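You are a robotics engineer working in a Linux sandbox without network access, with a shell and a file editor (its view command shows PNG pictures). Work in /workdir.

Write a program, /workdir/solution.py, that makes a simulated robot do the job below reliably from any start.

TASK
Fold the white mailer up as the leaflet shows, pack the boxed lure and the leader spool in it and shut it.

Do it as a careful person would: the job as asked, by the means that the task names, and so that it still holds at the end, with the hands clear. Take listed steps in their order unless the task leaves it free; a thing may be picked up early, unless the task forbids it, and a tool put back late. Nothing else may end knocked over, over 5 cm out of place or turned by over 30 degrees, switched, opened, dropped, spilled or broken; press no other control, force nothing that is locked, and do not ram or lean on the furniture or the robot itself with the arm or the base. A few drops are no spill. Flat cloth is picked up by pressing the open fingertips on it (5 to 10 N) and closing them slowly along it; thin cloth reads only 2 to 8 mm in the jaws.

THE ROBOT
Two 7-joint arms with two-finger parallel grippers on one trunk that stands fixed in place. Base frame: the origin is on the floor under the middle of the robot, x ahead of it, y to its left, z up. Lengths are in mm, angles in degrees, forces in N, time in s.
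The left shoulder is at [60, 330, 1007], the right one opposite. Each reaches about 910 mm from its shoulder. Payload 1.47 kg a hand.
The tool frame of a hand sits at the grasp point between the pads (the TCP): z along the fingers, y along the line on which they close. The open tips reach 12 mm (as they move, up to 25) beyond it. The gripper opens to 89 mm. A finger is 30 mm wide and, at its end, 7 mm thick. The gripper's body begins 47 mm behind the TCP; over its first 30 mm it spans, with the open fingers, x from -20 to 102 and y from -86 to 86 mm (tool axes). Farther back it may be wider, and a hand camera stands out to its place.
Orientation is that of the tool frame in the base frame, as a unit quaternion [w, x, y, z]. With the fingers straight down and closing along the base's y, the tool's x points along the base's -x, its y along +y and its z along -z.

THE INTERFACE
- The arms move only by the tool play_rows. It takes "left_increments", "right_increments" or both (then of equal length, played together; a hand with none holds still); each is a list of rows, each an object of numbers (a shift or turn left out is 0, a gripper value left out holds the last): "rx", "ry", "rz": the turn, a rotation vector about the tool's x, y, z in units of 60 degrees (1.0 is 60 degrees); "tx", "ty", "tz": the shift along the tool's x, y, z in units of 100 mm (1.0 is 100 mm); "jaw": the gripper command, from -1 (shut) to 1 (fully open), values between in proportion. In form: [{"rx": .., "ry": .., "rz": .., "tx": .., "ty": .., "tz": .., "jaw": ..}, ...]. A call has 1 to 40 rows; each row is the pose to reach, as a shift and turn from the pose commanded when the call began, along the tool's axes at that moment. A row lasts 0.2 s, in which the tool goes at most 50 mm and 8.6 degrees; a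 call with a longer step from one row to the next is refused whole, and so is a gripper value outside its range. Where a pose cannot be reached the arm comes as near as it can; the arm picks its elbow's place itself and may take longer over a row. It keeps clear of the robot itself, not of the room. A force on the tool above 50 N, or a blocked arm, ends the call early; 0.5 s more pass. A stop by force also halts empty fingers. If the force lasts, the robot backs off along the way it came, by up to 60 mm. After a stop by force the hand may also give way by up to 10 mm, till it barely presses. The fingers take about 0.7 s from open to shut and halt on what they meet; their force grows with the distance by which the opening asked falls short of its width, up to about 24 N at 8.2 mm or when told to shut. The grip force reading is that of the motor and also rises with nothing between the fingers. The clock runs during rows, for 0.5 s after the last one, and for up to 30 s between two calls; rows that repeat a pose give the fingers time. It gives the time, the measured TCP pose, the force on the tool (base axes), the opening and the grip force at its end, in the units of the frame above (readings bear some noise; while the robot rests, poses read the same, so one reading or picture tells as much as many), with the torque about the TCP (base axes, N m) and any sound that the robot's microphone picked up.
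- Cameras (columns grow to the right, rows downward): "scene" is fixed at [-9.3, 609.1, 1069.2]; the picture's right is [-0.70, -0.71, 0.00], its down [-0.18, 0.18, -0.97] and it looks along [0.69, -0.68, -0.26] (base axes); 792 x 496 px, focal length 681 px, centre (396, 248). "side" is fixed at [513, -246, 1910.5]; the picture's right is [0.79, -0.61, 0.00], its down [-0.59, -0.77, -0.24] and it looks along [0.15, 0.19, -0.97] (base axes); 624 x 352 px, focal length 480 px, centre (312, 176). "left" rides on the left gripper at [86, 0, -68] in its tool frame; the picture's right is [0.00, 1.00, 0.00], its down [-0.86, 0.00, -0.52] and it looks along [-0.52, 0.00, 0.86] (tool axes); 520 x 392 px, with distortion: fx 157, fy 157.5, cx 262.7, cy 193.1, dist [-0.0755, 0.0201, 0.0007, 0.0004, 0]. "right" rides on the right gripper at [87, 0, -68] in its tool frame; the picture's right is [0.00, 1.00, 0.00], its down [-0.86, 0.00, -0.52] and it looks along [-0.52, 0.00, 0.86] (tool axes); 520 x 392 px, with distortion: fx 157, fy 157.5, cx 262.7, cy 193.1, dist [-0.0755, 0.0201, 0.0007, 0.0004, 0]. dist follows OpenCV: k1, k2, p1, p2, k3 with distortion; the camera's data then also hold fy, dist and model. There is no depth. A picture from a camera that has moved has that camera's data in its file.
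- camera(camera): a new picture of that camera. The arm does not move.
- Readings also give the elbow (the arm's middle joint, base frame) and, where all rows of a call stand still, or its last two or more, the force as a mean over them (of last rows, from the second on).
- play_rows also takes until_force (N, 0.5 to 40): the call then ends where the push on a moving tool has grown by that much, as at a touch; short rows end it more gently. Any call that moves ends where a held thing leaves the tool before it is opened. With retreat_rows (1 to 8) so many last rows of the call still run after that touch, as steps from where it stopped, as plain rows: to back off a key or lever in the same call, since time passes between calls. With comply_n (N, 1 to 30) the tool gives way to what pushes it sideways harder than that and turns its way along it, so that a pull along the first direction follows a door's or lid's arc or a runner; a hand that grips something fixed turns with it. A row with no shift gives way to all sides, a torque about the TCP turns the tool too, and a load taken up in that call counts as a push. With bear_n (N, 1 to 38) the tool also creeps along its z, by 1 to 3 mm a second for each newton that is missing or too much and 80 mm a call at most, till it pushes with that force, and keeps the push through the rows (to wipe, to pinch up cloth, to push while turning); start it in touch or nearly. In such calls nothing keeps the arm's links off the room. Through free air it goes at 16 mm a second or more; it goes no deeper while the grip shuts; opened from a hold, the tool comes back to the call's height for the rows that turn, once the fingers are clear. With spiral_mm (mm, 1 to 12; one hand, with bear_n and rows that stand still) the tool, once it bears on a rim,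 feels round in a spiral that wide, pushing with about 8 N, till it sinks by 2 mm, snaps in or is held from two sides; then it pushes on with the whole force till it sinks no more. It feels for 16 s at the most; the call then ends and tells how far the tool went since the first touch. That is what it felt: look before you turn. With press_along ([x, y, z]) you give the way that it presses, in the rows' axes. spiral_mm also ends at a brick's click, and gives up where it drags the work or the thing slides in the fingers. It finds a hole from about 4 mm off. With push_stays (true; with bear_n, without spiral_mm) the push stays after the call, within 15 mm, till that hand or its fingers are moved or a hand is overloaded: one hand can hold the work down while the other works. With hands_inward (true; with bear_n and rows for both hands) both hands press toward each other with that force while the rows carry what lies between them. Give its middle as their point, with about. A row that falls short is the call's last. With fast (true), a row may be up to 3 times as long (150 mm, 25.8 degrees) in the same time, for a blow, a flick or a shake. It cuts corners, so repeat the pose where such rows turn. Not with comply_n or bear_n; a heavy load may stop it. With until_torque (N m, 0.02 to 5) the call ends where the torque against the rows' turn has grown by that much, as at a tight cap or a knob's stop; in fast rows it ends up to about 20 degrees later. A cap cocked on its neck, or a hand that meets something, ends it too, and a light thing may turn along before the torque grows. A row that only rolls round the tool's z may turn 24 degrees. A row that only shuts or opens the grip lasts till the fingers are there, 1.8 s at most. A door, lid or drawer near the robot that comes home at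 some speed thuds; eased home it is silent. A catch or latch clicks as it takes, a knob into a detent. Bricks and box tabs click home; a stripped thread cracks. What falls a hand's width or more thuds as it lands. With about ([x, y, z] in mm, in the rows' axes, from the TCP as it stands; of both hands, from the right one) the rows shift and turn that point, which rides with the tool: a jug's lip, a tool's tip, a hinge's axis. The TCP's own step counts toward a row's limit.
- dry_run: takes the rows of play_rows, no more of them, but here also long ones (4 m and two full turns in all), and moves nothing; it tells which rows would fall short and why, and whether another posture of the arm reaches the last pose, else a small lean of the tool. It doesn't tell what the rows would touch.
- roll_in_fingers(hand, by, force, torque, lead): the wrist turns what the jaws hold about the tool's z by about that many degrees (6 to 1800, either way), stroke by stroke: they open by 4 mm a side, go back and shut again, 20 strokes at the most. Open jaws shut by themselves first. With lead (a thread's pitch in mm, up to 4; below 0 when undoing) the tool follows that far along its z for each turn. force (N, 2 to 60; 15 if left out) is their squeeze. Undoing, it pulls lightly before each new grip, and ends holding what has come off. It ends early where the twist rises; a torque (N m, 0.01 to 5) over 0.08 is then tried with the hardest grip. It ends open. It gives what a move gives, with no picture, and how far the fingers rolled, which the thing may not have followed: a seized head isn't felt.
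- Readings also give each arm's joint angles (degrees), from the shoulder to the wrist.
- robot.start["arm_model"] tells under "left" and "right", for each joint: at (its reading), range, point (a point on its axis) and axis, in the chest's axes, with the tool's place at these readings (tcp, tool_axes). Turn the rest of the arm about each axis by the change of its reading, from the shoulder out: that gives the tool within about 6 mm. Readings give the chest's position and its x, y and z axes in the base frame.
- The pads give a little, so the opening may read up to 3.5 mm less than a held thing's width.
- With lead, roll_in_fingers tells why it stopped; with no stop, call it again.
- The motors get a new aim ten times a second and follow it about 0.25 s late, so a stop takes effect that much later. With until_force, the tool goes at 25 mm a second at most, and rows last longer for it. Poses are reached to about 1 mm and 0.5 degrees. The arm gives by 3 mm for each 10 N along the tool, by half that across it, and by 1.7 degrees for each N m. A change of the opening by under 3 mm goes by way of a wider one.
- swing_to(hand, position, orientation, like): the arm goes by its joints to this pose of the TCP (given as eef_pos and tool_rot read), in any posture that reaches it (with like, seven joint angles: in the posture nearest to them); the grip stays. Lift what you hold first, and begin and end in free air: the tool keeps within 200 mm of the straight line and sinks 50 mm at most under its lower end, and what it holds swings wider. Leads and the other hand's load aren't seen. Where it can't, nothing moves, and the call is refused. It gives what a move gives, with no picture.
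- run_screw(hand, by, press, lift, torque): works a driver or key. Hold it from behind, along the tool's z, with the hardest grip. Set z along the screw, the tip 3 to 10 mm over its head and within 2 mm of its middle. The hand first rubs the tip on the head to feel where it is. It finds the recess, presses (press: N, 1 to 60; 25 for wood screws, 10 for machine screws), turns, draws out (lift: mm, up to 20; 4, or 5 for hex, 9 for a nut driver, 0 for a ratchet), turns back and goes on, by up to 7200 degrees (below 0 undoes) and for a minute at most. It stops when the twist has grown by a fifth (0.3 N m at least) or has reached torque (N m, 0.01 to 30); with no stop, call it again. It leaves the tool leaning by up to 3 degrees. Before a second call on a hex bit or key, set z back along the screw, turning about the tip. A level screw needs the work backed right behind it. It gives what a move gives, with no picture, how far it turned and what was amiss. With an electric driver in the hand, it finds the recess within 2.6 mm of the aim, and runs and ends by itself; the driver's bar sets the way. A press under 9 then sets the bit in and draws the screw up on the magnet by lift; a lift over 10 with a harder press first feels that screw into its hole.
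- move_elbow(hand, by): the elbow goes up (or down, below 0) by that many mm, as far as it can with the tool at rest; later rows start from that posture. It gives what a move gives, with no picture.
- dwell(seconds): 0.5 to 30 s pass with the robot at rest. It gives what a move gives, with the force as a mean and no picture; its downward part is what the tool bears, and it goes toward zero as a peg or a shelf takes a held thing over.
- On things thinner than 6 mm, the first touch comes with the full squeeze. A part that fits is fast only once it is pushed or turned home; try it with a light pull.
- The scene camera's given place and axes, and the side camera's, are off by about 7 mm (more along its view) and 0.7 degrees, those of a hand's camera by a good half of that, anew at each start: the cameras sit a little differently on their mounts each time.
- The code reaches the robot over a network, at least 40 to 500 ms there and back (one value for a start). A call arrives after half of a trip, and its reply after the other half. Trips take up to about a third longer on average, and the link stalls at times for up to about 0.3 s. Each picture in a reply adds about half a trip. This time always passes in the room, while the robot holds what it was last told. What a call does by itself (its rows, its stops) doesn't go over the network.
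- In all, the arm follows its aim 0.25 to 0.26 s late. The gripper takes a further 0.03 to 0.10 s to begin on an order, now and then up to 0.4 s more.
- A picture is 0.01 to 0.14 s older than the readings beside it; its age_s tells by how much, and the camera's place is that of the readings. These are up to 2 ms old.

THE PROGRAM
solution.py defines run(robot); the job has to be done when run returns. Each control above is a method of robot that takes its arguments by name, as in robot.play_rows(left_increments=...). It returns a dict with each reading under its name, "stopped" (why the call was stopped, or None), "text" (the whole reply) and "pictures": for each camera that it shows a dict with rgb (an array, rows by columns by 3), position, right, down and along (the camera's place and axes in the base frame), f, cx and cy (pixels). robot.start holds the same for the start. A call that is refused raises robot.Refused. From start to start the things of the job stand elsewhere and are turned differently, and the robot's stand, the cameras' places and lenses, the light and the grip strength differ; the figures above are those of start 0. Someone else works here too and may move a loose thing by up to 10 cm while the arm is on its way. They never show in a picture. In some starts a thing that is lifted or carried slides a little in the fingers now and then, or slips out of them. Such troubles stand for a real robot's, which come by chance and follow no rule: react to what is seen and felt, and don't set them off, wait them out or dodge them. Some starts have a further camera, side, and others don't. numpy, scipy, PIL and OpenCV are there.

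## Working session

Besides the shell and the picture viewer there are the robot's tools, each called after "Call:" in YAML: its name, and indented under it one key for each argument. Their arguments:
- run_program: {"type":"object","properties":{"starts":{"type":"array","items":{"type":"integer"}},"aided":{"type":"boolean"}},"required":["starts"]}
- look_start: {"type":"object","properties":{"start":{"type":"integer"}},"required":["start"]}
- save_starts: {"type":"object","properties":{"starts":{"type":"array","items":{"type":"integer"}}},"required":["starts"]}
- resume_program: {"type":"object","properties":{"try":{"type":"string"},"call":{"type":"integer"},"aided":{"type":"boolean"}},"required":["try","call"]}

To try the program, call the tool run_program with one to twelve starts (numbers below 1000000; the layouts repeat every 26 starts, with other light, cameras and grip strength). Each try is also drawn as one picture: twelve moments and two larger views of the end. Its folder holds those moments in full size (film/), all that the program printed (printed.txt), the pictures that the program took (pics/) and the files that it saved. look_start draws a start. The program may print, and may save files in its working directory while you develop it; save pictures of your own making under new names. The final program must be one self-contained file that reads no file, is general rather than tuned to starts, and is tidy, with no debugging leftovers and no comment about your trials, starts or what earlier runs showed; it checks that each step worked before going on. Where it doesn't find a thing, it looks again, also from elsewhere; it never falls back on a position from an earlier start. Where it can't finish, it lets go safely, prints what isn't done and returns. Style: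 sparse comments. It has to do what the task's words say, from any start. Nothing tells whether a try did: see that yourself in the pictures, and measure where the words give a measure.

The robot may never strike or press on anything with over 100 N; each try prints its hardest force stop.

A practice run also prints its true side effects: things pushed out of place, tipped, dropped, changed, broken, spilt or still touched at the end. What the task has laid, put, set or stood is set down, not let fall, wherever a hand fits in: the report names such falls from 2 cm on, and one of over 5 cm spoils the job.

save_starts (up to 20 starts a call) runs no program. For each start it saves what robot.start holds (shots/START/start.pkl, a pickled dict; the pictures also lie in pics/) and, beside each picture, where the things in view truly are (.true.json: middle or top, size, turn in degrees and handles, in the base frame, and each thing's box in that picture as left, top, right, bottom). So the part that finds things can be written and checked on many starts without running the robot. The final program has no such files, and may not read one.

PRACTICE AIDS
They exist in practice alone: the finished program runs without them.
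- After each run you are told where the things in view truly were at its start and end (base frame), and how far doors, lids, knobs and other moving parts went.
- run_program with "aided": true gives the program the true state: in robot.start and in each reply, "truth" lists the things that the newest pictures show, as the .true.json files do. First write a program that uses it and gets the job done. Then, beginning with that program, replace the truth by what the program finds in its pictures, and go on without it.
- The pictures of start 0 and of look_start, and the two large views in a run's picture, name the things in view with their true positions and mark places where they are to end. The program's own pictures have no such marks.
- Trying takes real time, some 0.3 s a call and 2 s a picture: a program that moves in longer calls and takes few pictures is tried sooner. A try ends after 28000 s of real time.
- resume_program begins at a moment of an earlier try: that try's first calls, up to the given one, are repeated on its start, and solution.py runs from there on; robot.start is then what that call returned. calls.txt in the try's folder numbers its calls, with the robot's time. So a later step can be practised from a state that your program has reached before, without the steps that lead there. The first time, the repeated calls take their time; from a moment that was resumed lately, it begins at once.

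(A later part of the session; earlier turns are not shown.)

```bash
cd /workdir/dev; wc -l *.py; cat core.py model.py
```

```text
  223 core.py
   73 dbg.py
   18 e1.py
   15 e2.py
   29 e3.py
   22 e4.py
   19 e5.py
   38 e6.py
   47 e7.py
  338 fold.py
  311 fold_old.py
   49 kin.py
  123 lib0.py
  110 mock.py
   53 model.py
   13 r1.py
    5 r2.py
   77 shut.py
   19 vis0.py
 1582 total
import numpy as np
import cv2
from scipy.spatial.transform import Rotation as Rot

LEFT, RIGHT = 1, -1
NAME = {LEFT: 'left', RIGHT: 'right'}


class Failed(Exception):
    pass


def sin(a):
    return np.sin(np.radians(a))


def cos(a):
    return np.cos(np.radians(a))


def turn_z(a):
    return np.array([[cos(a), -sin(a), 0], [sin(a), cos(a), 0], [0, 0, 1]])


def wrap(a, period=360):
    return (a + period / 2) % period - period / 2


def span(a, b, step):
    return np.linspace(a, b, int(np.ceil(abs(b - a) / step)) + 1)


# ---------------------------------------------------------------- hand poses

def pose(x, y, z, lean=(0, 0), az=0, w=0, pad=0, edge=0):
    """Fingertip place, lean of the wrist (degrees toward x, y), bearing of the hand's camera, opening.
    The place is that of the left (1) or right (-1) pad and of its camera-side (1) or far (-1) corner."""
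    return np.array([x, y, z, lean[0], lean[1], az, w, pad, edge], float)


def mirrored(p, side):
    return p * [1, side, 1, 1, side, side, 1, side, 1]


def shifted(p, x=0, y=0, z=0, w=None):
    q = p + [x, y, z, 0, 0, 0, 0, 0, 0]
    if w is not None:
        q[6] = w
    return q


def axes(p):
    lean = Rot.from_rotvec(np.radians([-p[4], p[3], 0])).as_matrix()
    return lean @ turn_z(p[5]) @ np.diag([1., -1, -1])


def turn_y(a):
    return np.array([[cos(a), 0, sin(a)], [0, 1, 0], [-sin(a), 0, cos(a)]])


def oriented(place, R, near, w=0, pad=0, edge=0):
    """The pose with these tool axes whose bearing is nearest to the given one."""
    up = -R[:, 2]
    lean = up[:2] / max(np.hypot(*up[:2]), 1e-9) * np.degrees(np.arccos(np.clip(up[2], -1, 1)))
    ahead = axes(pose(0, 0, 0, lean)).T @ R[:, 0]
    return pose(*place, lean, near + wrap(np.degrees(np.arctan2(-ahead[1], ahead[0])) - near), w, pad, edge)


def backed(p, by, w=None):
    return shifted(p, *(-by * axes(p)[:, 2]), w=w)


def tip_offset(w, pad, edge):
    reach = np.interp(w, [0, 10, 20, 40, 60, 75, 89], [24.6, 25.2, 25.3, 24.3, 21.0, 17.3, 12.5])
    return np.array([15 * edge, -pad * w / 2, reach])


def tcp(p):
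    R = axes(p)
    return p[:3] - R @ tip_offset(*p[6:]), R


def with_tip(p, pad, edge):
    q = shifted(p, *(axes(p) @ (tip_offset(p[6], pad, edge) - tip_offset(*p[6:]))))
    q[7:] = pad, edge
    return q


class Frame:
    def __init__(self, x, y, z, heading):
        self.origin, self.heading, self.R = np.array([x, y, z], float), heading, turn_z(heading)

    def point(self, p):
        return np.asarray(p, float) @ self.R.T + self.origin

    def local(self, p):
        return (np.asarray(p, float) - self.origin) @ self.R

    def pose(self, p, side=LEFT):
        q = mirrored(p, side)
        q[:3], q[3:5], q[5] = self.point(q[:3]), self.R[:2, :2] @ q[3:5], q[5] + self.heading
        return q


class Arms:
    def __init__(self, robot):
        self.robot, self.reply = robot, robot.start
        self.aim, self.sent, self.sounds = {}, {}, ''
        for h in NAME:
            az = self.measured(h, pose(0, 0, 0))[5]
            x, y = self.read(h, 'eef_pos')[:2]
            roll = h * self.read(h, 'joint angles')[6] + np.degrees(np.arctan2(y - 330 * h, x - 60))
            self.aim[h] = pose(0, 0, 0, az=roll + wrap(az - roll), w=self.width(h))
            self.settle(h)

    def read(self, h, what):
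        return np.array(self.reply[f'{NAME[h]}_{what}'], float)

    def width(self, h):
        return float(self.read(h, 'gripper_width'))

    def force(self, h):
        return self.read(h, 'mean force' if f'{NAME[h]}_mean force' in self.reply else 'contact_force')

    def measured(self, h, like):
        R = Rot.from_quat(np.roll(self.read(h, 'tool_rot'), -1)).as_matrix()
        return oriented(self.read(h, 'eef_pos') + R @ tip_offset(*like[6:]), R, *like[5:])

    def settle(self, h):
        """Take the measured pose of an unloaded hand as its commanded one."""
        self.aim[h] = self.measured(h, self.aim[h])
        self.sent[h] = tcp(self.aim[h])

    def steps(self, h, way, speed, turn):
        p, out = self.aim[h], []
        for q in way:
            p = with_tip(p, *q[7:])
            (a, Ra), (b, Rb) = tcp(p), tcp(q)
            angle = np.linalg.norm(q[3:5] - p[3:5]) + abs(q[5] - p[5])
            n = max(np.linalg.norm(b - a) / speed, np.linalg.norm(q[:3] - p[:3]) / speed, angle / turn,
                    abs(q[6] - p[6]) / 22, 1)
            out += list(np.linspace(p, q, int(np.ceil(n - 1e-6)) + 1)[1:])
            p = q
        return out

    def play(self, plan, **options):
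        for h, steps in plan.items():
            at, R0 = self.sent[h]
            rows = options[NAME[h] + '_increments'] = []
            for p in steps:
                t, R = tcp(p)
                values = [*(R0.T @ (t - at) / 100), *(Rot.from_matrix(R0.T @ R).as_rotvec(degrees=True) / 60),
                          np.clip(p[6] / 44.5 - 1, -1, 1)]
                rows.append(dict(zip(('tx', 'ty', 'tz', 'rx', 'ry', 'rz', 'jaw'), map(float, values))))
        self.reply = self.robot.play_rows(**options)
        self.sounds += str(self.reply.get('sound', ''))
        for h, steps in plan.items():
            self.aim[h], self.sent[h] = steps[-1], tcp(steps[-1])
        short = [k for k in self.reply if 'out of reach' in k]
        return self.reply['stopped'] or (short[0] + ': ' + str(self.reply[short[0]]) if short else None)

    def move(self, ways, speed=30, turn=8, rest=0, free=False):
        """Follow the ways of one or both hands. A call that ends early though nothing is in the way goes on."""
        plan = {h: self.steps(h, way, speed, turn) for h, way in ways.items()}
        n = max(map(len, plan.values())) + rest
        plan = {h: s + s[-1:] * (n - len(s)) for h, s in plan.items()}
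        lead = max(plan, key=lambda h: np.ptp(np.array(plan[h]), axis=0).sum())
        for _ in range(12):
            kept = dict(self.aim)
            why = self.play({h: s[:40] for h, s in plan.items()})
            if why:
                for h in NAME:
                    self.settle(h)
                if 'left the tool' not in why:
                    raise Failed(why)
                here = self.measured(lead, plan[lead][0])
                k = int(np.argmin([np.abs(p - here)[:6].sum() for p in plan[lead][:40]]))
                plan = {h: plan[h][k:] if h in plan else [kept[h]] * (len(plan[lead]) - k) for h in NAME}
                plan = {h: s[:1] + s for h, s in plan.items()}
                continue
            plan = {h: s[40:] for h, s in plan.items()}
            if not plan[lead]:
                break
        else:
            raise Failed('a move was stopped again and again')
        if free:
            for h in ways:
                drift(self, h, 'free')
                self.settle(h)

    def swing(self, h, p):
        """Go by the joints into the arm's plain posture, elbow up."""
        p = shifted(p, w=self.aim[h][6])
        at, R = tcp(p)
        out = np.degrees(np.arctan2(330 - h * at[1], at[0] - 60))
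        self.reply = self.robot.swing_to(hand=NAME[h], position=at.tolist(),
                                         orientation=np.roll(Rot.from_matrix(R).as_quat(), 1).tolist(),
                                         like=[float(a) for a in (out, -12, 0, 130, 0, 60, h * p[5] + out)])
        self.aim[h] = p
        drift(self, h, 'swing')
        self.settle(h)
        if self.reply['stopped']:
            raise Failed(self.reply['stopped'])

    def go(self, h, way, **options):
        self.move({h: way}, **options)

    def touch(self, h, to, force, speed=4):
        """Go toward a pose until the push has grown by the force; tells whether it did."""
        why = self.play({h: self.steps(h, [to], speed, 4)[:40]}, until_force=force)
        if why:
            self.settle(h)
            if 'out of reach' in why:
                raise Failed(why)
        return bool(why)

    def press(self, h, force, rounds=2):
        """Bear straight down with that force, and with none sideways."""
        for _ in range(rounds):
            error = self.force(h) - [0, 0, force]
            if np.linalg.norm(error) < 3:
                break
            self.go(h, [shifted(self.aim[h], *np.clip(error * [.22, .22, .33], -6, 6))], speed=4, rest=2)


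# ---------------------------------------------------------------- the blank: x toward the lid, y to the left

CARD = 2.8
WALL_X, SIDE_Y, EAR_Y, WING_Y = 59, 93.2, 90, 82
HEIGHT, LID_X, TUCK_X = 61, 120, 234.3
TOP_Y, INNER_Y, EDGE_Y = 154.3, 161.1, 220


def blank_panels():
    """name: (parent, a point of its crease, the way from there outward, outline on the flat blank)"""
    def both(half):
        return half + [(x, -y) for x, y in half[::-1]]
    notch = [(-120 + 10.5 * sin(a), 10.5 * cos(a)) for a in (0, 30, 60, 85)]
    corner = [(269.5 + 20 * sin(a), 57.5 + 20 * cos(a)) for a in (0, 30, 60, 90)]
    panels = {
        'floor': (None, (0, 0), (1, 0), both([(-59, SIDE_Y), (59, SIDE_Y)])),
        'front': ('floor', (-WALL_X, 0), (-1, 0), both([(-59, 90), (-120, 90)] + notch)),
        'back': ('floor', (WALL_X, 0), (1, 0), both([(59, 90), (120, 90)])),
        'lid': ('back', (LID_X, 0), (1, 0), both([(120, 82), (TUCK_X, 82)])),
        'tuck': ('lid', (TUCK_X, 0), (1, 0), both([(TUCK_X, 77.5)] + corner)),
    }
    ear = [(62, 90), (62, 144.5), (101.5, 144.5), (116, 121), (117, 90)]
    wing = [(124, 82)] + [(172 - 48 * cos(a), 82 + 52 * sin(a)) for a in (22, 45, 68, 90)] + [(210, 134), (227, 82)]
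    inner = [(56.5, INNER_Y), (53, EDGE_Y), (42, EDGE_Y), (41, 222.5), (21, 222.5), (20, EDGE_Y)]
    for s, side in NAME.items():
        for name, parent, y, outline in (
                ('front ear', 'front', EAR_Y, [(-x, y) for x, y in ear]),
                ('back ear', 'back', EAR_Y, ear),
                ('wing', 'lid', WING_Y, wing),
                ('outer', 'floor', SIDE_Y, [(60, SIDE_Y), (60, TOP_Y), (-60, TOP_Y), (-60, SIDE_Y)]),
                ('top', side + ' outer', TOP_Y, [(56.5, TOP_Y), (56.5, INNER_Y), (-56.5, INNER_Y), (-56.5, TOP_Y)]),
                ('inner', side + ' top', INNER_Y, inner + [(-x, y) for x, y in inner[::-1]])):
            panels[f'{side} {name}'] = (parent, (0, s * y), (0, s), [(x, s * y) for x, y in outline])
    return panels


PANELS = blank_panels()


def folded(angles):
    """The turn and shift that take each panel from the flat blank to its place, for these crease angles."""
    out = {}
    for name, (parent, at, way, _) in PANELS.items():
        if parent is None:
            out[name] = np.eye(3), np.zeros(3)
            continue
        R = cv2.Rodrigues(np.radians(angles.get(name, 0)) * np.array([way[1], -way[0], 0.]))[0]
        hinge = np.array([*at, CARD / 2])
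        Rp, tp = out[parent]
        out[name] = Rp @ R, Rp @ (hinge - R @ hinge) + tp
    return out
```

```bash
cd /workdir/dev; cat fold.py shut.py r1.py
```

```text
# ---------------------------------------------------------------- folding; ways are written for the left hand

def on_wall(a, r, hinge, out=1.4):
    """Distance from the middle and height of a point on the outer face of a wall that is raised by a."""
    return hinge + r * cos(a) + out * sin(a), 1.4 + r * sin(a) - out * cos(a)


def on_lid(back, lid, r, d=0):
    """The point r along the lid and d on its inner side, and the lid's axes (along, left, inner side)."""
    R = turn_y(-back - lid)
    return np.array([WALL_X + HEIGHT * cos(back), 0, 1.4 + HEIGHT * sin(back)]) + R @ [r, 0, d], R


def wing_grip(back, lid, wing, r, d, slant, w=0):
    """A pinch on the wing, r along its crease and d out from it, the hand slanting outward in its plane."""
    at, R = on_lid(back, lid, r)
    along, out = R[:, 0], R @ [0, cos(wing), sin(wing)]
    z, x = -cos(slant) * along - sin(slant) * out, sin(slant) * along - cos(slant) * out
    return oriented(at + [0, WING_Y, 0] + d * out, np.c_[x, np.cross(z, x), z], wing - 90, w)


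class Job:
    def __init__(self, robot):
        self.arms = Arms(robot)
        self.box = None

    def move(self, ways, **options):
        self.arms.move({h: [self.box.pose(p, h) for p in way] for h, way in ways.items()}, **options)

    def go(self, h, way, **options):
        self.move({h: way}, **options)

    def at(self, h):
        p = self.arms.aim[h].copy()
        p[:3], p[3:5], p[5] = self.box.local(p[:3]), p[3:5] @ self.box.R[:2, :2], p[5] - self.box.heading
        return mirrored(p, h)

    def aside(self, h, az=None, w=None):
        """Wait beside the work, where there is room to turn the hand."""
        p = mirrored(self.arms.aim[h], h)
        q = pose(450, 255, self.box.origin[2] + 215, az=np.clip(p[5], -150, 120), w=p[6] if w is None else w)
        self.arms.go(h, [mirrored(q, h)], speed=45)
        q[5] = np.clip(q[5] if az is None else az, -150, 120)
        self.arms.swing(h, mirrored(q, h))

    def reach(self, h, p, over=150):
        above = shifted(p, z=max(over - p[2], 0))
        if abs(self.at(h)[5] - p[5]) > 45:
            self.aside(h, p[5], p[6])
        self.go(h, [above, p], speed=35, rest=2, free=True)

    def rise(self, h, to=150):
        p = self.at(h)
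        if p[6] > 0:
            p[6] = min(p[6] + 5, 89)
        self.go(h, [shifted(p, z=10), shifted(p, z=max(to - p[2], 10))])

    def hold(self, h, p, force=22):
        self.reach(h, shifted(p, z=12))
        self.go(h, [shifted(p, z=-.3 * force)], speed=5, rest=2)
        self.arms.press(h, force, 3)

    def locate(self, h):
        self.arms.robot.camera(camera=NAME[h])
        self.box = true_box(self.arms.robot)

    def shove(self, corner, to):
        """Fingertips in two opposite corners of the flat blank's outline take it along the table."""
        start, turn = self.box, wrap(to.heading - self.box.heading)
        quarters = {h: 90 * round((-25 * h - start.heading - turn / 2) / 90) for h in NAME}

        def at(h, f, gap, z):
            frame = Frame(*(start.origin + f * (to.origin - start.origin)), start.heading + f * turn)
            half = np.abs(turn_z(quarters[h])[:2, :2]) @ [15, 6.5]
            return frame.pose(pose(*(h * corner * ([60, 144.5] + half + gap)), z, az=quarters[h]))
        arms = self.arms
        arms.move({h: [shifted(at(h, 0, 9, 0), z=130), at(h, 0, 9, 10)] for h in NAME}, speed=40, rest=2, free=True)
        arms.move({h: [at(h, 0, 9, .3), at(h, 0, .5, .3)] for h in NAME}, speed=4, rest=2)
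        rep(self, 'caged', LEFT, RIGHT)
        nominal(self, box=to)
        arms.move({h: [at(h, f, .5, .3) for f in np.linspace(0, 1, 2 + int(abs(turn) / 8))[1:]] for h in NAME}, speed=14, rest=2)
        rep(self, 'shoved', LEFT, RIGHT)
        arms.move({h: [at(h, 1, 4, 1), at(h, 1, 4, 10), at(h, 1, 4, 130)] for h in NAME}, speed=40)

    def square_up(self, to):
        for _ in range(5):
            turn = wrap(to.heading - self.box.heading)
            if abs(turn) < 2.5 and np.linalg.norm(to.origin - self.box.origin) < 8:
                return
            choices = []
            for corner in ([1, 1], [-1, 1], [-1, -1], [1, -1]):
                bearing = wrap(self.box.heading + np.degrees(np.arctan2(155 * corner[1], 70 * corner[0])))
                if 20 <= bearing <= 160:
                    part = np.clip(bearing + turn, 24, 156) - bearing
                    choices.append((abs(turn - part) + abs(bearing + part / 2 - 90) / 100, part, corner))
            _, part, corner = min(choices)
            self.shove(np.array(corner), to if abs(part - turn) < 1 else Frame(555, -30, to.origin[2], self.box.heading + part))
            self.locate(LEFT)
            rep(self, 'squared')
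        raise Failed('the blank could not be squared up')

    def break_front(self, h):
        def at(a, r=50):
            return pose(-WALL_X - r * cos(a), 45, r * sin(a), (-30, 10), -180, edge=-1)
        self.reach(h, at(-22, 90))
        nominal(self, front=None, left_front_ear=None, right_front_ear=None)
        self.go(h, [at(a) for a in span(-25, 45, 7)], speed=8, rest=2)
        rep(self, 'F up', h)
        self.go(h, [at(a) for a in span(45, 5, 10)] + [at(5, 85), shifted(at(5, 85), z=145)], speed=25)
        nominal(self, front=22, left_front_ear=0, right_front_ear=0)
        rep(self, 'F rel')

    def break_back(self, h):
        def at(a, into, twist=0):
            x, y = np.array([WALL_X + 162 * cos(a), 102]) - into * np.array([cos(18), sin(18)])
            return pose(x, y, 162 * sin(a) - .5, turn_z(18)[:2, :2] @ [5, twist], 108, 70, pad=-1)
        self.reach(h, shifted(at(0, -6), z=12))
        self.go(h, [at(0, -6), at(0, -6), at(0, 5)], speed=3, rest=2)
        rep(self, 'B push', h)
        nominal(self, back=None, lid=None, tuck=None, left_wing=None, right_wing=None, left_back_ear=None, right_back_ear=None)
        self.go(h, [at(4.5, 5), at(4.5, 5, 28)], speed=5, turn=5, rest=2)
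        rep(self, 'B twist', h)
        self.go(h, [at(a, 6, 28) for a in span(5, 68, 3.5)], speed=11, rest=2)
        rep(self, 'B up', h)
        expect(self, 'back', 45)
        self.go(h, [at(a, 2, 28) for a in span(68, 30, 6)] + [at(30, -15, 28), shifted(at(30, -15, 28), y=90, z=30)], speed=25)
        nominal(self, back=25, lid=0, tuck=0, left_wing=0, right_wing=0, left_back_ear=0, right_back_ear=0)
        rep(self, 'B rel')

    def flip_back(self, h):
        def at(a, out=0):
            r, drop, y = (np.interp(a, [70, 95, 115, 135, 146], v) for v in
                          ([167, 150, 135, 90, 50], [18, 0, 0, 0, 0], [97, 97, 70, 30, 10]))
            return pose(WALL_X + r * cos(a) + out, y, r * sin(a) - drop + 2, (0, 20), 0, edge=-1)
        self.go(h, [shifted(at(30, 15), y=90, z=30), shifted(at(30, 15), y=60), at(30, 15)], rest=1, free=True)
        nominal(self, back=None, lid=None, tuck=None, left_wing=None, right_wing=None, left_back_ear=None, right_back_ear=None)
        self.go(h, [at(a) for a in span(30, 150, 5.5)], speed=25, rest=2)
        rep(self, 'B flip', h)
        self.go(h, [at(a) for a in span(150, 70, 6)] + [at(70, 15), shifted(at(70, 15), y=120)], speed=30)
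        nominal(self, back=72, lid=0, tuck=0, left_wing=0, right_wing=0, left_back_ear=0, right_back_ear=0)
        self.aside(h, -180)
        rep(self, 'B rel')
        expect(self, 'back', 65)

    def flip_front(self, h):
        def at(a, r=48):
            x, z = on_wall(a, r, WALL_X)
            return pose(-x, 45, z, (-30, 10), -180, edge=-1)
        self.reach(h, at(5, 90))
        nominal(self, front=None, left_front_ear=None, right_front_ear=None)
        self.go(h, [at(a) for a in span(5, 140, 12)], speed=12)
        self.go(h, [at(a) for a in span(140, 162, 4)], speed=5, rest=12)
        rep(self, 'F flip', h)
        self.go(h, [at(a) for a in span(162, 70, 12)] + [shifted(at(70), x=-25), shifted(at(70), x=-25, z=100)], speed=25)
        nominal(self, front=80, left_front_ear=0, right_front_ear=0)
        rep(self, 'F rel')
        expect(self, 'front', 70)

    def fold_ear(self, h, end):
        """end = 1 for the back wall's ear, -1 for the front wall's."""
        def at(a, gap=0):
            lean = (-25 * a / 135, 40 - 10 * a / 135) if end > 0 else (0, 15)
            normal = np.array([end * cos(a), sin(a), 0])
            clear = np.abs(normal @ axes(pose(0, 0, 0, lean, 90))[:, :2]) @ [15, 6.5] + 1.4 + gap
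            x, y, _ = [end * (WALL_X + 2 - 36 * sin(a)), EAR_Y + 36 * cos(a), 0] + clear * normal
            return pose(x, y, 20, lean, 90)
        name = NAME[h] + (' back ear' if end > 0 else ' front ear')
        self.reach(h, shifted(at(0, 22), y=60 if end > 0 else 0))
        nominal(self, **{name: None})
        self.go(h, [at(0, 22)] + [at(a) for a in span(0, 145, 14)], speed=12, rest=2)
        rep(self, name, h)
        self.go(h, [at(a) for a in span(145, 60, 15)] + [at(60, 20), shifted(at(60, 20), y=30), shifted(at(60, 20), y=30, z=130)], speed=30)
        nominal(self, **{name: 72})
        rep(self, 'ear rel')
        expect(self, name, 50)

    def pinch_front(self, h):
        p = pose(-WALL_X - 1, 35, 32, (0, 20), 90, 52)
        self.reach(h, shifted(p, x=-9))
        nominal(self, front=None)
        self.go(h, [shifted(p, w=0)] * 3 + [shifted(p, z=-2, w=0), shifted(p, z=-4, w=0)], rest=2)
        self.arms.press(h, 12)
        rep(self, 'pinch F', h)

    def let_go(self, h, w=46):
        p = self.at(h)
        self.go(h, [shifted(p, z=3), shifted(p, z=3, w=w), shifted(p, z=3, w=w), shifted(p, z=150 - p[2], w=w)])

    def crease_inner(self, h):
        def walk(a, into, twist=0):
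            return pose(0, TOP_Y + 6.8 * cos(a / 2) + 58.9 * cos(a) - into, 6.8 * sin(a / 2) + 58.9 * sin(a) - .5,
                        (-twist, 5), 0, 66, pad=1)

        def sweep(a, r=46):
            y, z = on_wall(a, r, INNER_Y, 8)
            return pose(0, y, z + 2, (-12, 35), 0)
        name = NAME[h] + ' inner'
        self.reach(h, shifted(walk(0, -7), z=12))
        self.go(h, [walk(0, -7), walk(0, -7), walk(0, 5)], speed=3, rest=2)
        rep(self, 'inner push', h)
        nominal(self, **{name: None})
        self.go(h, [walk(10, 6), walk(10, 6, 25)], speed=5, turn=5, rest=2)
        rep(self, 'inner twist', h)
        self.go(h, [walk(a, 6, 25) for a in span(10, 75, 6)], speed=7, rest=2)
        rep(self, 'inner up', h)
        expect(self, name, 40)
        self.go(h, [walk(a, 0, 25) for a in span(75, 35, 10)] + [walk(35, -12, 25), shifted(walk(35, -12, 25), z=40)], speed=20)
        nominal(self, **{name: 32})
        self.reach(h, sweep(18, 85), 75)
        nominal(self, **{name: None})
        self.go(h, [sweep(a) for a in span(22, 158, 10)], speed=12, rest=2)
        rep(self, 'inner flip', h)
        self.go(h, [sweep(a) for a in span(158, 75, 12)] + [shifted(sweep(75), y=25), shifted(sweep(75), y=25, z=50)], speed=25)
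        nominal(self, **{name: 78, NAME[h] + ' top': 2})
        rep(self, 'inner rel')

    def crease_outer(self, h):
        def lift(a, w=0):
            lean = -a / 2
            y, z = SIDE_Y + 68 * cos(a + 1) + 28 * sin(lean), 1.4 + 68 * sin(a + 1) + 28 * cos(lean)
            return pose(0, y, z, (-15, lean), 0, w)

        def push(a, r=54):
            y, z = on_wall(a, r, SIDE_Y, 7)
            return pose(0, y, z, (-12, 38), 0)
        self.reach(h, shifted(lift(0, 44), y=5), 95)
        nominal(self, **{NAME[h] + k: None for k in (' inner', ' top', ' outer')})
        self.go(h, [lift(0)], rest=4)
        rep(self, 'pinch inner', h)
        self.go(h, [lift(a) for a in span(0, 54, 6)], speed=7, rest=2)
        rep(self, 'outer up', h)
        self.go(h, [lift(a) for a in span(54, 26, 8)] + [lift(26, 40)] * 3, speed=10)
        self.go(h, [backed(lift(26, 40), 50), shifted(push(10, 100), z=85)])
        nominal(self, **{NAME[h] + k: v for k, v in ((' inner', 75), (' top', 2), (' outer', 22))})
        rep(self, 'outer rel')
        expect(self, NAME[h] + ' outer', 15)
        self.reach(h, push(9, 100), 0)
        nominal(self, **{NAME[h] + k: None for k in (' inner', ' top', ' outer')})
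        self.go(h, [push(14, 60)] + [push(a) for a in span(24, 93, 9)], speed=10, rest=2)
        rep(self, 'outer raised', h)
        self.go(h, [push(a) for a in span(93, 45, 12)] + [push(38, 95), shifted(push(38, 95), z=90)], speed=25)
        nominal(self, **{NAME[h] + k: v for k, v in ((' inner', 75), (' top', 2), (' outer', 48))})
        rep(self, 'outer rel')
        expect(self, NAME[h] + ' outer', 38)

    def hold_back(self, h):
        """Pinch the flat wing and stand the back wall upright by it."""
        def at(a, w=0, down=0):
            return wing_grip(a, 0, 0, 55 - down, 30, 50, w)
        self.reach(h, backed(at(70, 60), 45))
        nominal(self, back=None, lid=None, tuck=None, left_wing=None, right_wing=None, left_back_ear=None, right_back_ear=None)
        self.go(h, [at(70, 60), at(70)], speed=15, rest=3)
        self.go(h, [at(70, 0, 3)] + [at(a, 0, 3) for a in span(74, 92, 3)], rest=2)
        rep(self, 'hold B', h)

    def roll_side(self, h):
        def at(a):
            return pose(-5, *on_wall(a, 56, SIDE_Y), (0, 38), -180, 89, pad=-1)

        def grip(z, lean, w):
            return pose(-5, SIDE_Y + 1, z, (-10 * (1 - lean / 38), lean), -180, w, pad=-1)
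        self.reach(h, backed(at(40), 45))
        nominal(self, **{NAME[h] + k: None for k in (' inner', ' top', ' outer')})
        self.go(h, [at(a) for a in span(40, 90, 7)], speed=10, rest=2)
        rep(self, 'side 90', h, -h)
        nominal(self, **{NAME[h] + k: 90 for k in (' front ear', ' back ear')})
        for g in ((55, 38, 58), (48, 15, 48), (38, 0, 42), (28, 0, 32), (22, 0, 20), (22, 0, 0), (22, 0, 0)):
            self.go(h, [grip(*g)], speed=6, turn=5, rest=3)
            rep(self, f'grip {g}', h, -h)
        p = with_tip(grip(22, 0, 10), 0, 0)
        self.go(h, [shifted(p, z=-5, w=0)], speed=2, rest=3)
        rep(self, 'down', h, -h)
        self.go(h, [shifted(p, w=36)], rest=2)
        nominal(self, **{NAME[h] + k: 90 for k in (' inner', ' top', ' outer')})
        self.rise(h)
        rep(self, 'side rel')
        expect(self, NAME[h] + ' outer', 80)

    def walls(self):
        h = LEFT
        self.aside(h, -180)
        self.hold(-h, pose(-5, 10, CARD, (0, 20), 90, 56))
        self.locate(-h)
        rep(self, 'hold', -h)
        self.break_front(h)
        self.break_back(h)
        self.rise(-h)
        self.hold(-h, pose(0, 168, CARD, (0, 20), 90, 70), 25)
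        self.locate(h)
        rep(self, 'hold', -h)
        self.flip_back(h)
        self.rise(-h)
        self.locate(h)
        self.hold(-h, pose(20, 45, CARD, (-9, 0), -180, 50))
        self.locate(h)
        rep(self, 'hold', -h)
        self.flip_front(h)
        self.rise(-h)

    def ears(self):
        for h in (LEFT, RIGHT):
            self.aside(h, 90, 0)
            self.locate(h)
            self.pinch_front(-h)
            self.locate(h)
            for end in (1, -1):
                self.fold_ear(h, end)
            if h == LEFT:
                self.let_go(-h)
                nominal(self, front=80)

    def side(self, h, first):
        self.aside(h, 0)
        self.locate(h)
        if not first:
            self.pinch_front(-h)
            self.locate(h)
        self.crease_inner(h)
        self.locate(h)
        self.crease_outer(h)
        self.aside(h, -180, 89)
        if first:
            self.let_go(-h)
            nominal(self, front=80)
            self.locate(h)
            self.hold_back(-h)
        self.locate(h)
        self.roll_side(h)
        if first:
            p = shifted(self.at(-h), z=2)
            self.go(-h, [p] + [shifted(p, w=40)] * 2 + [backed(p, 60, 40)])
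            nominal(self, back=87, lid=0, tuck=0, left_wing=0, right_wing=0, left_back_ear=75, right_back_ear=90)
        else:
            self.let_go(-h)
        nominal(self, front=87)
        rep(self, 'all rel')

    def crease_tuck(self, h):
        """Pinch the tuck from the side and roll it forward."""
        def at(a, w=0):
            crease, R = on_lid(90, 0, TUCK_X - LID_X)
            along = R @ [cos(a), 0, sin(a)]
            z, x = -cos(20) * np.array([0, 1, 0]) - sin(20) * along, cos(20) * along - sin(20) * np.array([0, 1, 0])
            return oriented(crease + 24 * along + [0, 52, 0], np.c_[x, np.cross(z, x), z], a - 90, w)
        self.aside(h, -90, 60)
        self.go(h, [backed(at(0, 60), 70)], speed=40, rest=2, free=True)
        nominal(self, tuck=None)
        self.go(h, [at(0, 60), at(0)], speed=15, rest=3)
        rep(self, 'pinch T', h, -h)
        self.go(h, [at(a) for a in span(0, 104, 7)], rest=2)
        rep(self, 'T rolled', h, -h)
        self.go(h, [at(a) for a in span(104, 55, 7)] + [at(55, 30)] * 2 + [backed(at(55, 30), 80)])
        nominal(self, tuck=52)
        rep(self, 'T rel')

    def wings_in(self):
        def at(wing, lid=0, w=0, down=0):
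            return shifted(wing_grip(89, lid, wing, 72, 32, 38, w), z=-down)
        for h in NAME:
            self.aside(h, -90, 50)
        self.locate(LEFT)
        self.move({h: [backed(at(0, 0, 50), 45)] for h in NAME}, speed=40, rest=2, free=True)
        nominal(self, left_wing=None, right_wing=None)
        self.move({h: [at(0, 0, 50), at(0)] for h in NAME}, speed=15, rest=3)
        rep(self, 'pinch W', LEFT, RIGHT)
        for a, b in ((0, 45), (45, 98)):
            self.move({h: [at(k, down=2) for k in span(a, b, 5)] for h in NAME}, rest=2)
            rep(self, f'wings {b}', LEFT, RIGHT)
        nominal(self, lid=None, tuck=None)
        for a, b in ((0, 25), (25, 48)):
            self.move({h: [at(98, k, down=2) for k in span(a, b, 3)] for h in NAME}, rest=2)
            rep(self, f'lid {b}', LEFT, RIGHT)
        p = at(92, 48, 16)
        self.move({h: [p] * 3 + [backed(p, 70), shifted(backed(p, 70), y=100, z=60)] for h in NAME}, speed=25)
        nominal(self, lid=38, tuck=52, left_wing=90, right_wing=90)
        rep(self, 'wings rel')

    def shut(self, h):
        def on_top(lid, r=60, gap=0):
            return pose(*(on_lid(89, lid, r, -1.4 - gap)[0] + [0, 40, 0]), (10, 15), 0, edge=-1)

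        def on_tuck(lid, tuck, gap=0):
            crease, R = on_lid(89, lid, TUCK_X - LID_X)
            at = crease + R @ turn_y(-tuck) @ [42, 0, -1.4 - gap]
            return pose(*(at + [0, 30, 0]), (-25, -5), -180, edge=-1)
        self.aside(h, 0, 0)
        self.aside(-h, -180, 0)
        self.locate(h)
        rep(self, 'before shut')
        self.reach(h, on_top(25, 75, 10), 220)
        nominal(self, lid=None, tuck=None, left_wing=None, right_wing=None)
        self.go(h, [on_top(a, 75 - (a - 30) * .7) for a in span(30, 52, 4)], speed=8, rest=2)
        rep(self, 'lid 52', h)
        self.reach(-h, on_tuck(52, 40, 15), 200)
        for a, b in ((45, 80), (80, 112)):
            self.go(-h, [on_tuck(52, k) for k in span(a, b, 7)], speed=7, rest=2)
            rep(self, f'tuck {b}', h, -h)
        for a, b in ((52, 62), (62, 72)):
            self.move({h: [on_top(k) for k in span(a, b, 2)], -h: [on_tuck(min(k, 64), 112) for k in span(a, b, 2)]}, rest=2)
            rep(self, f'lid {b}', h, -h)
        p = self.at(-h)
        self.go(-h, [shifted(p, x=-30, z=10), shifted(p, x=-30, y=150, z=100)])
        rep(self, 'tuck rel', h)
        self.go(h, [on_top(a, 60 + (a - 72) * 1.2) for a in span(72, 93, 3)], speed=5, rest=2)
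        rep(self, 'lid 93', h)
        self.arms.press(h, 10)
        rep(self, 'lid pressed', h)
        self.rise(h)
        rep(self, 'lid rel')
        self.aside(h)
        for _ in range(3):
            self.arms.reply = self.arms.robot.dwell(seconds=5)
            rep(self, 'end')

def run(robot):
    job=Job(Spy(robot)); job.box=true_box(job.arms.robot)
    try:
        for h in NAME: job.arms.swing(h,pose(450,255*h,980,az=-25*h))
        job.square_up(Frame(495,10,740,0))
        job.walls(); snap(job,'walls','scene')
        job.ears(); snap(job,'ears','scene')
        job.side(RIGHT,True); job.side(LEFT,False)
        job.aside(LEFT); job.aside(RIGHT); snap(job,'sides','scene','left','right'); job.locate(LEFT)
        job.pinch_front(RIGHT); job.locate(LEFT); job.crease_tuck(LEFT); job.let_go(RIGHT); nominal(job,front=87)
        job.wings_in(); job.shut(LEFT)
    except Failed as e: log('FAILED',e)
```

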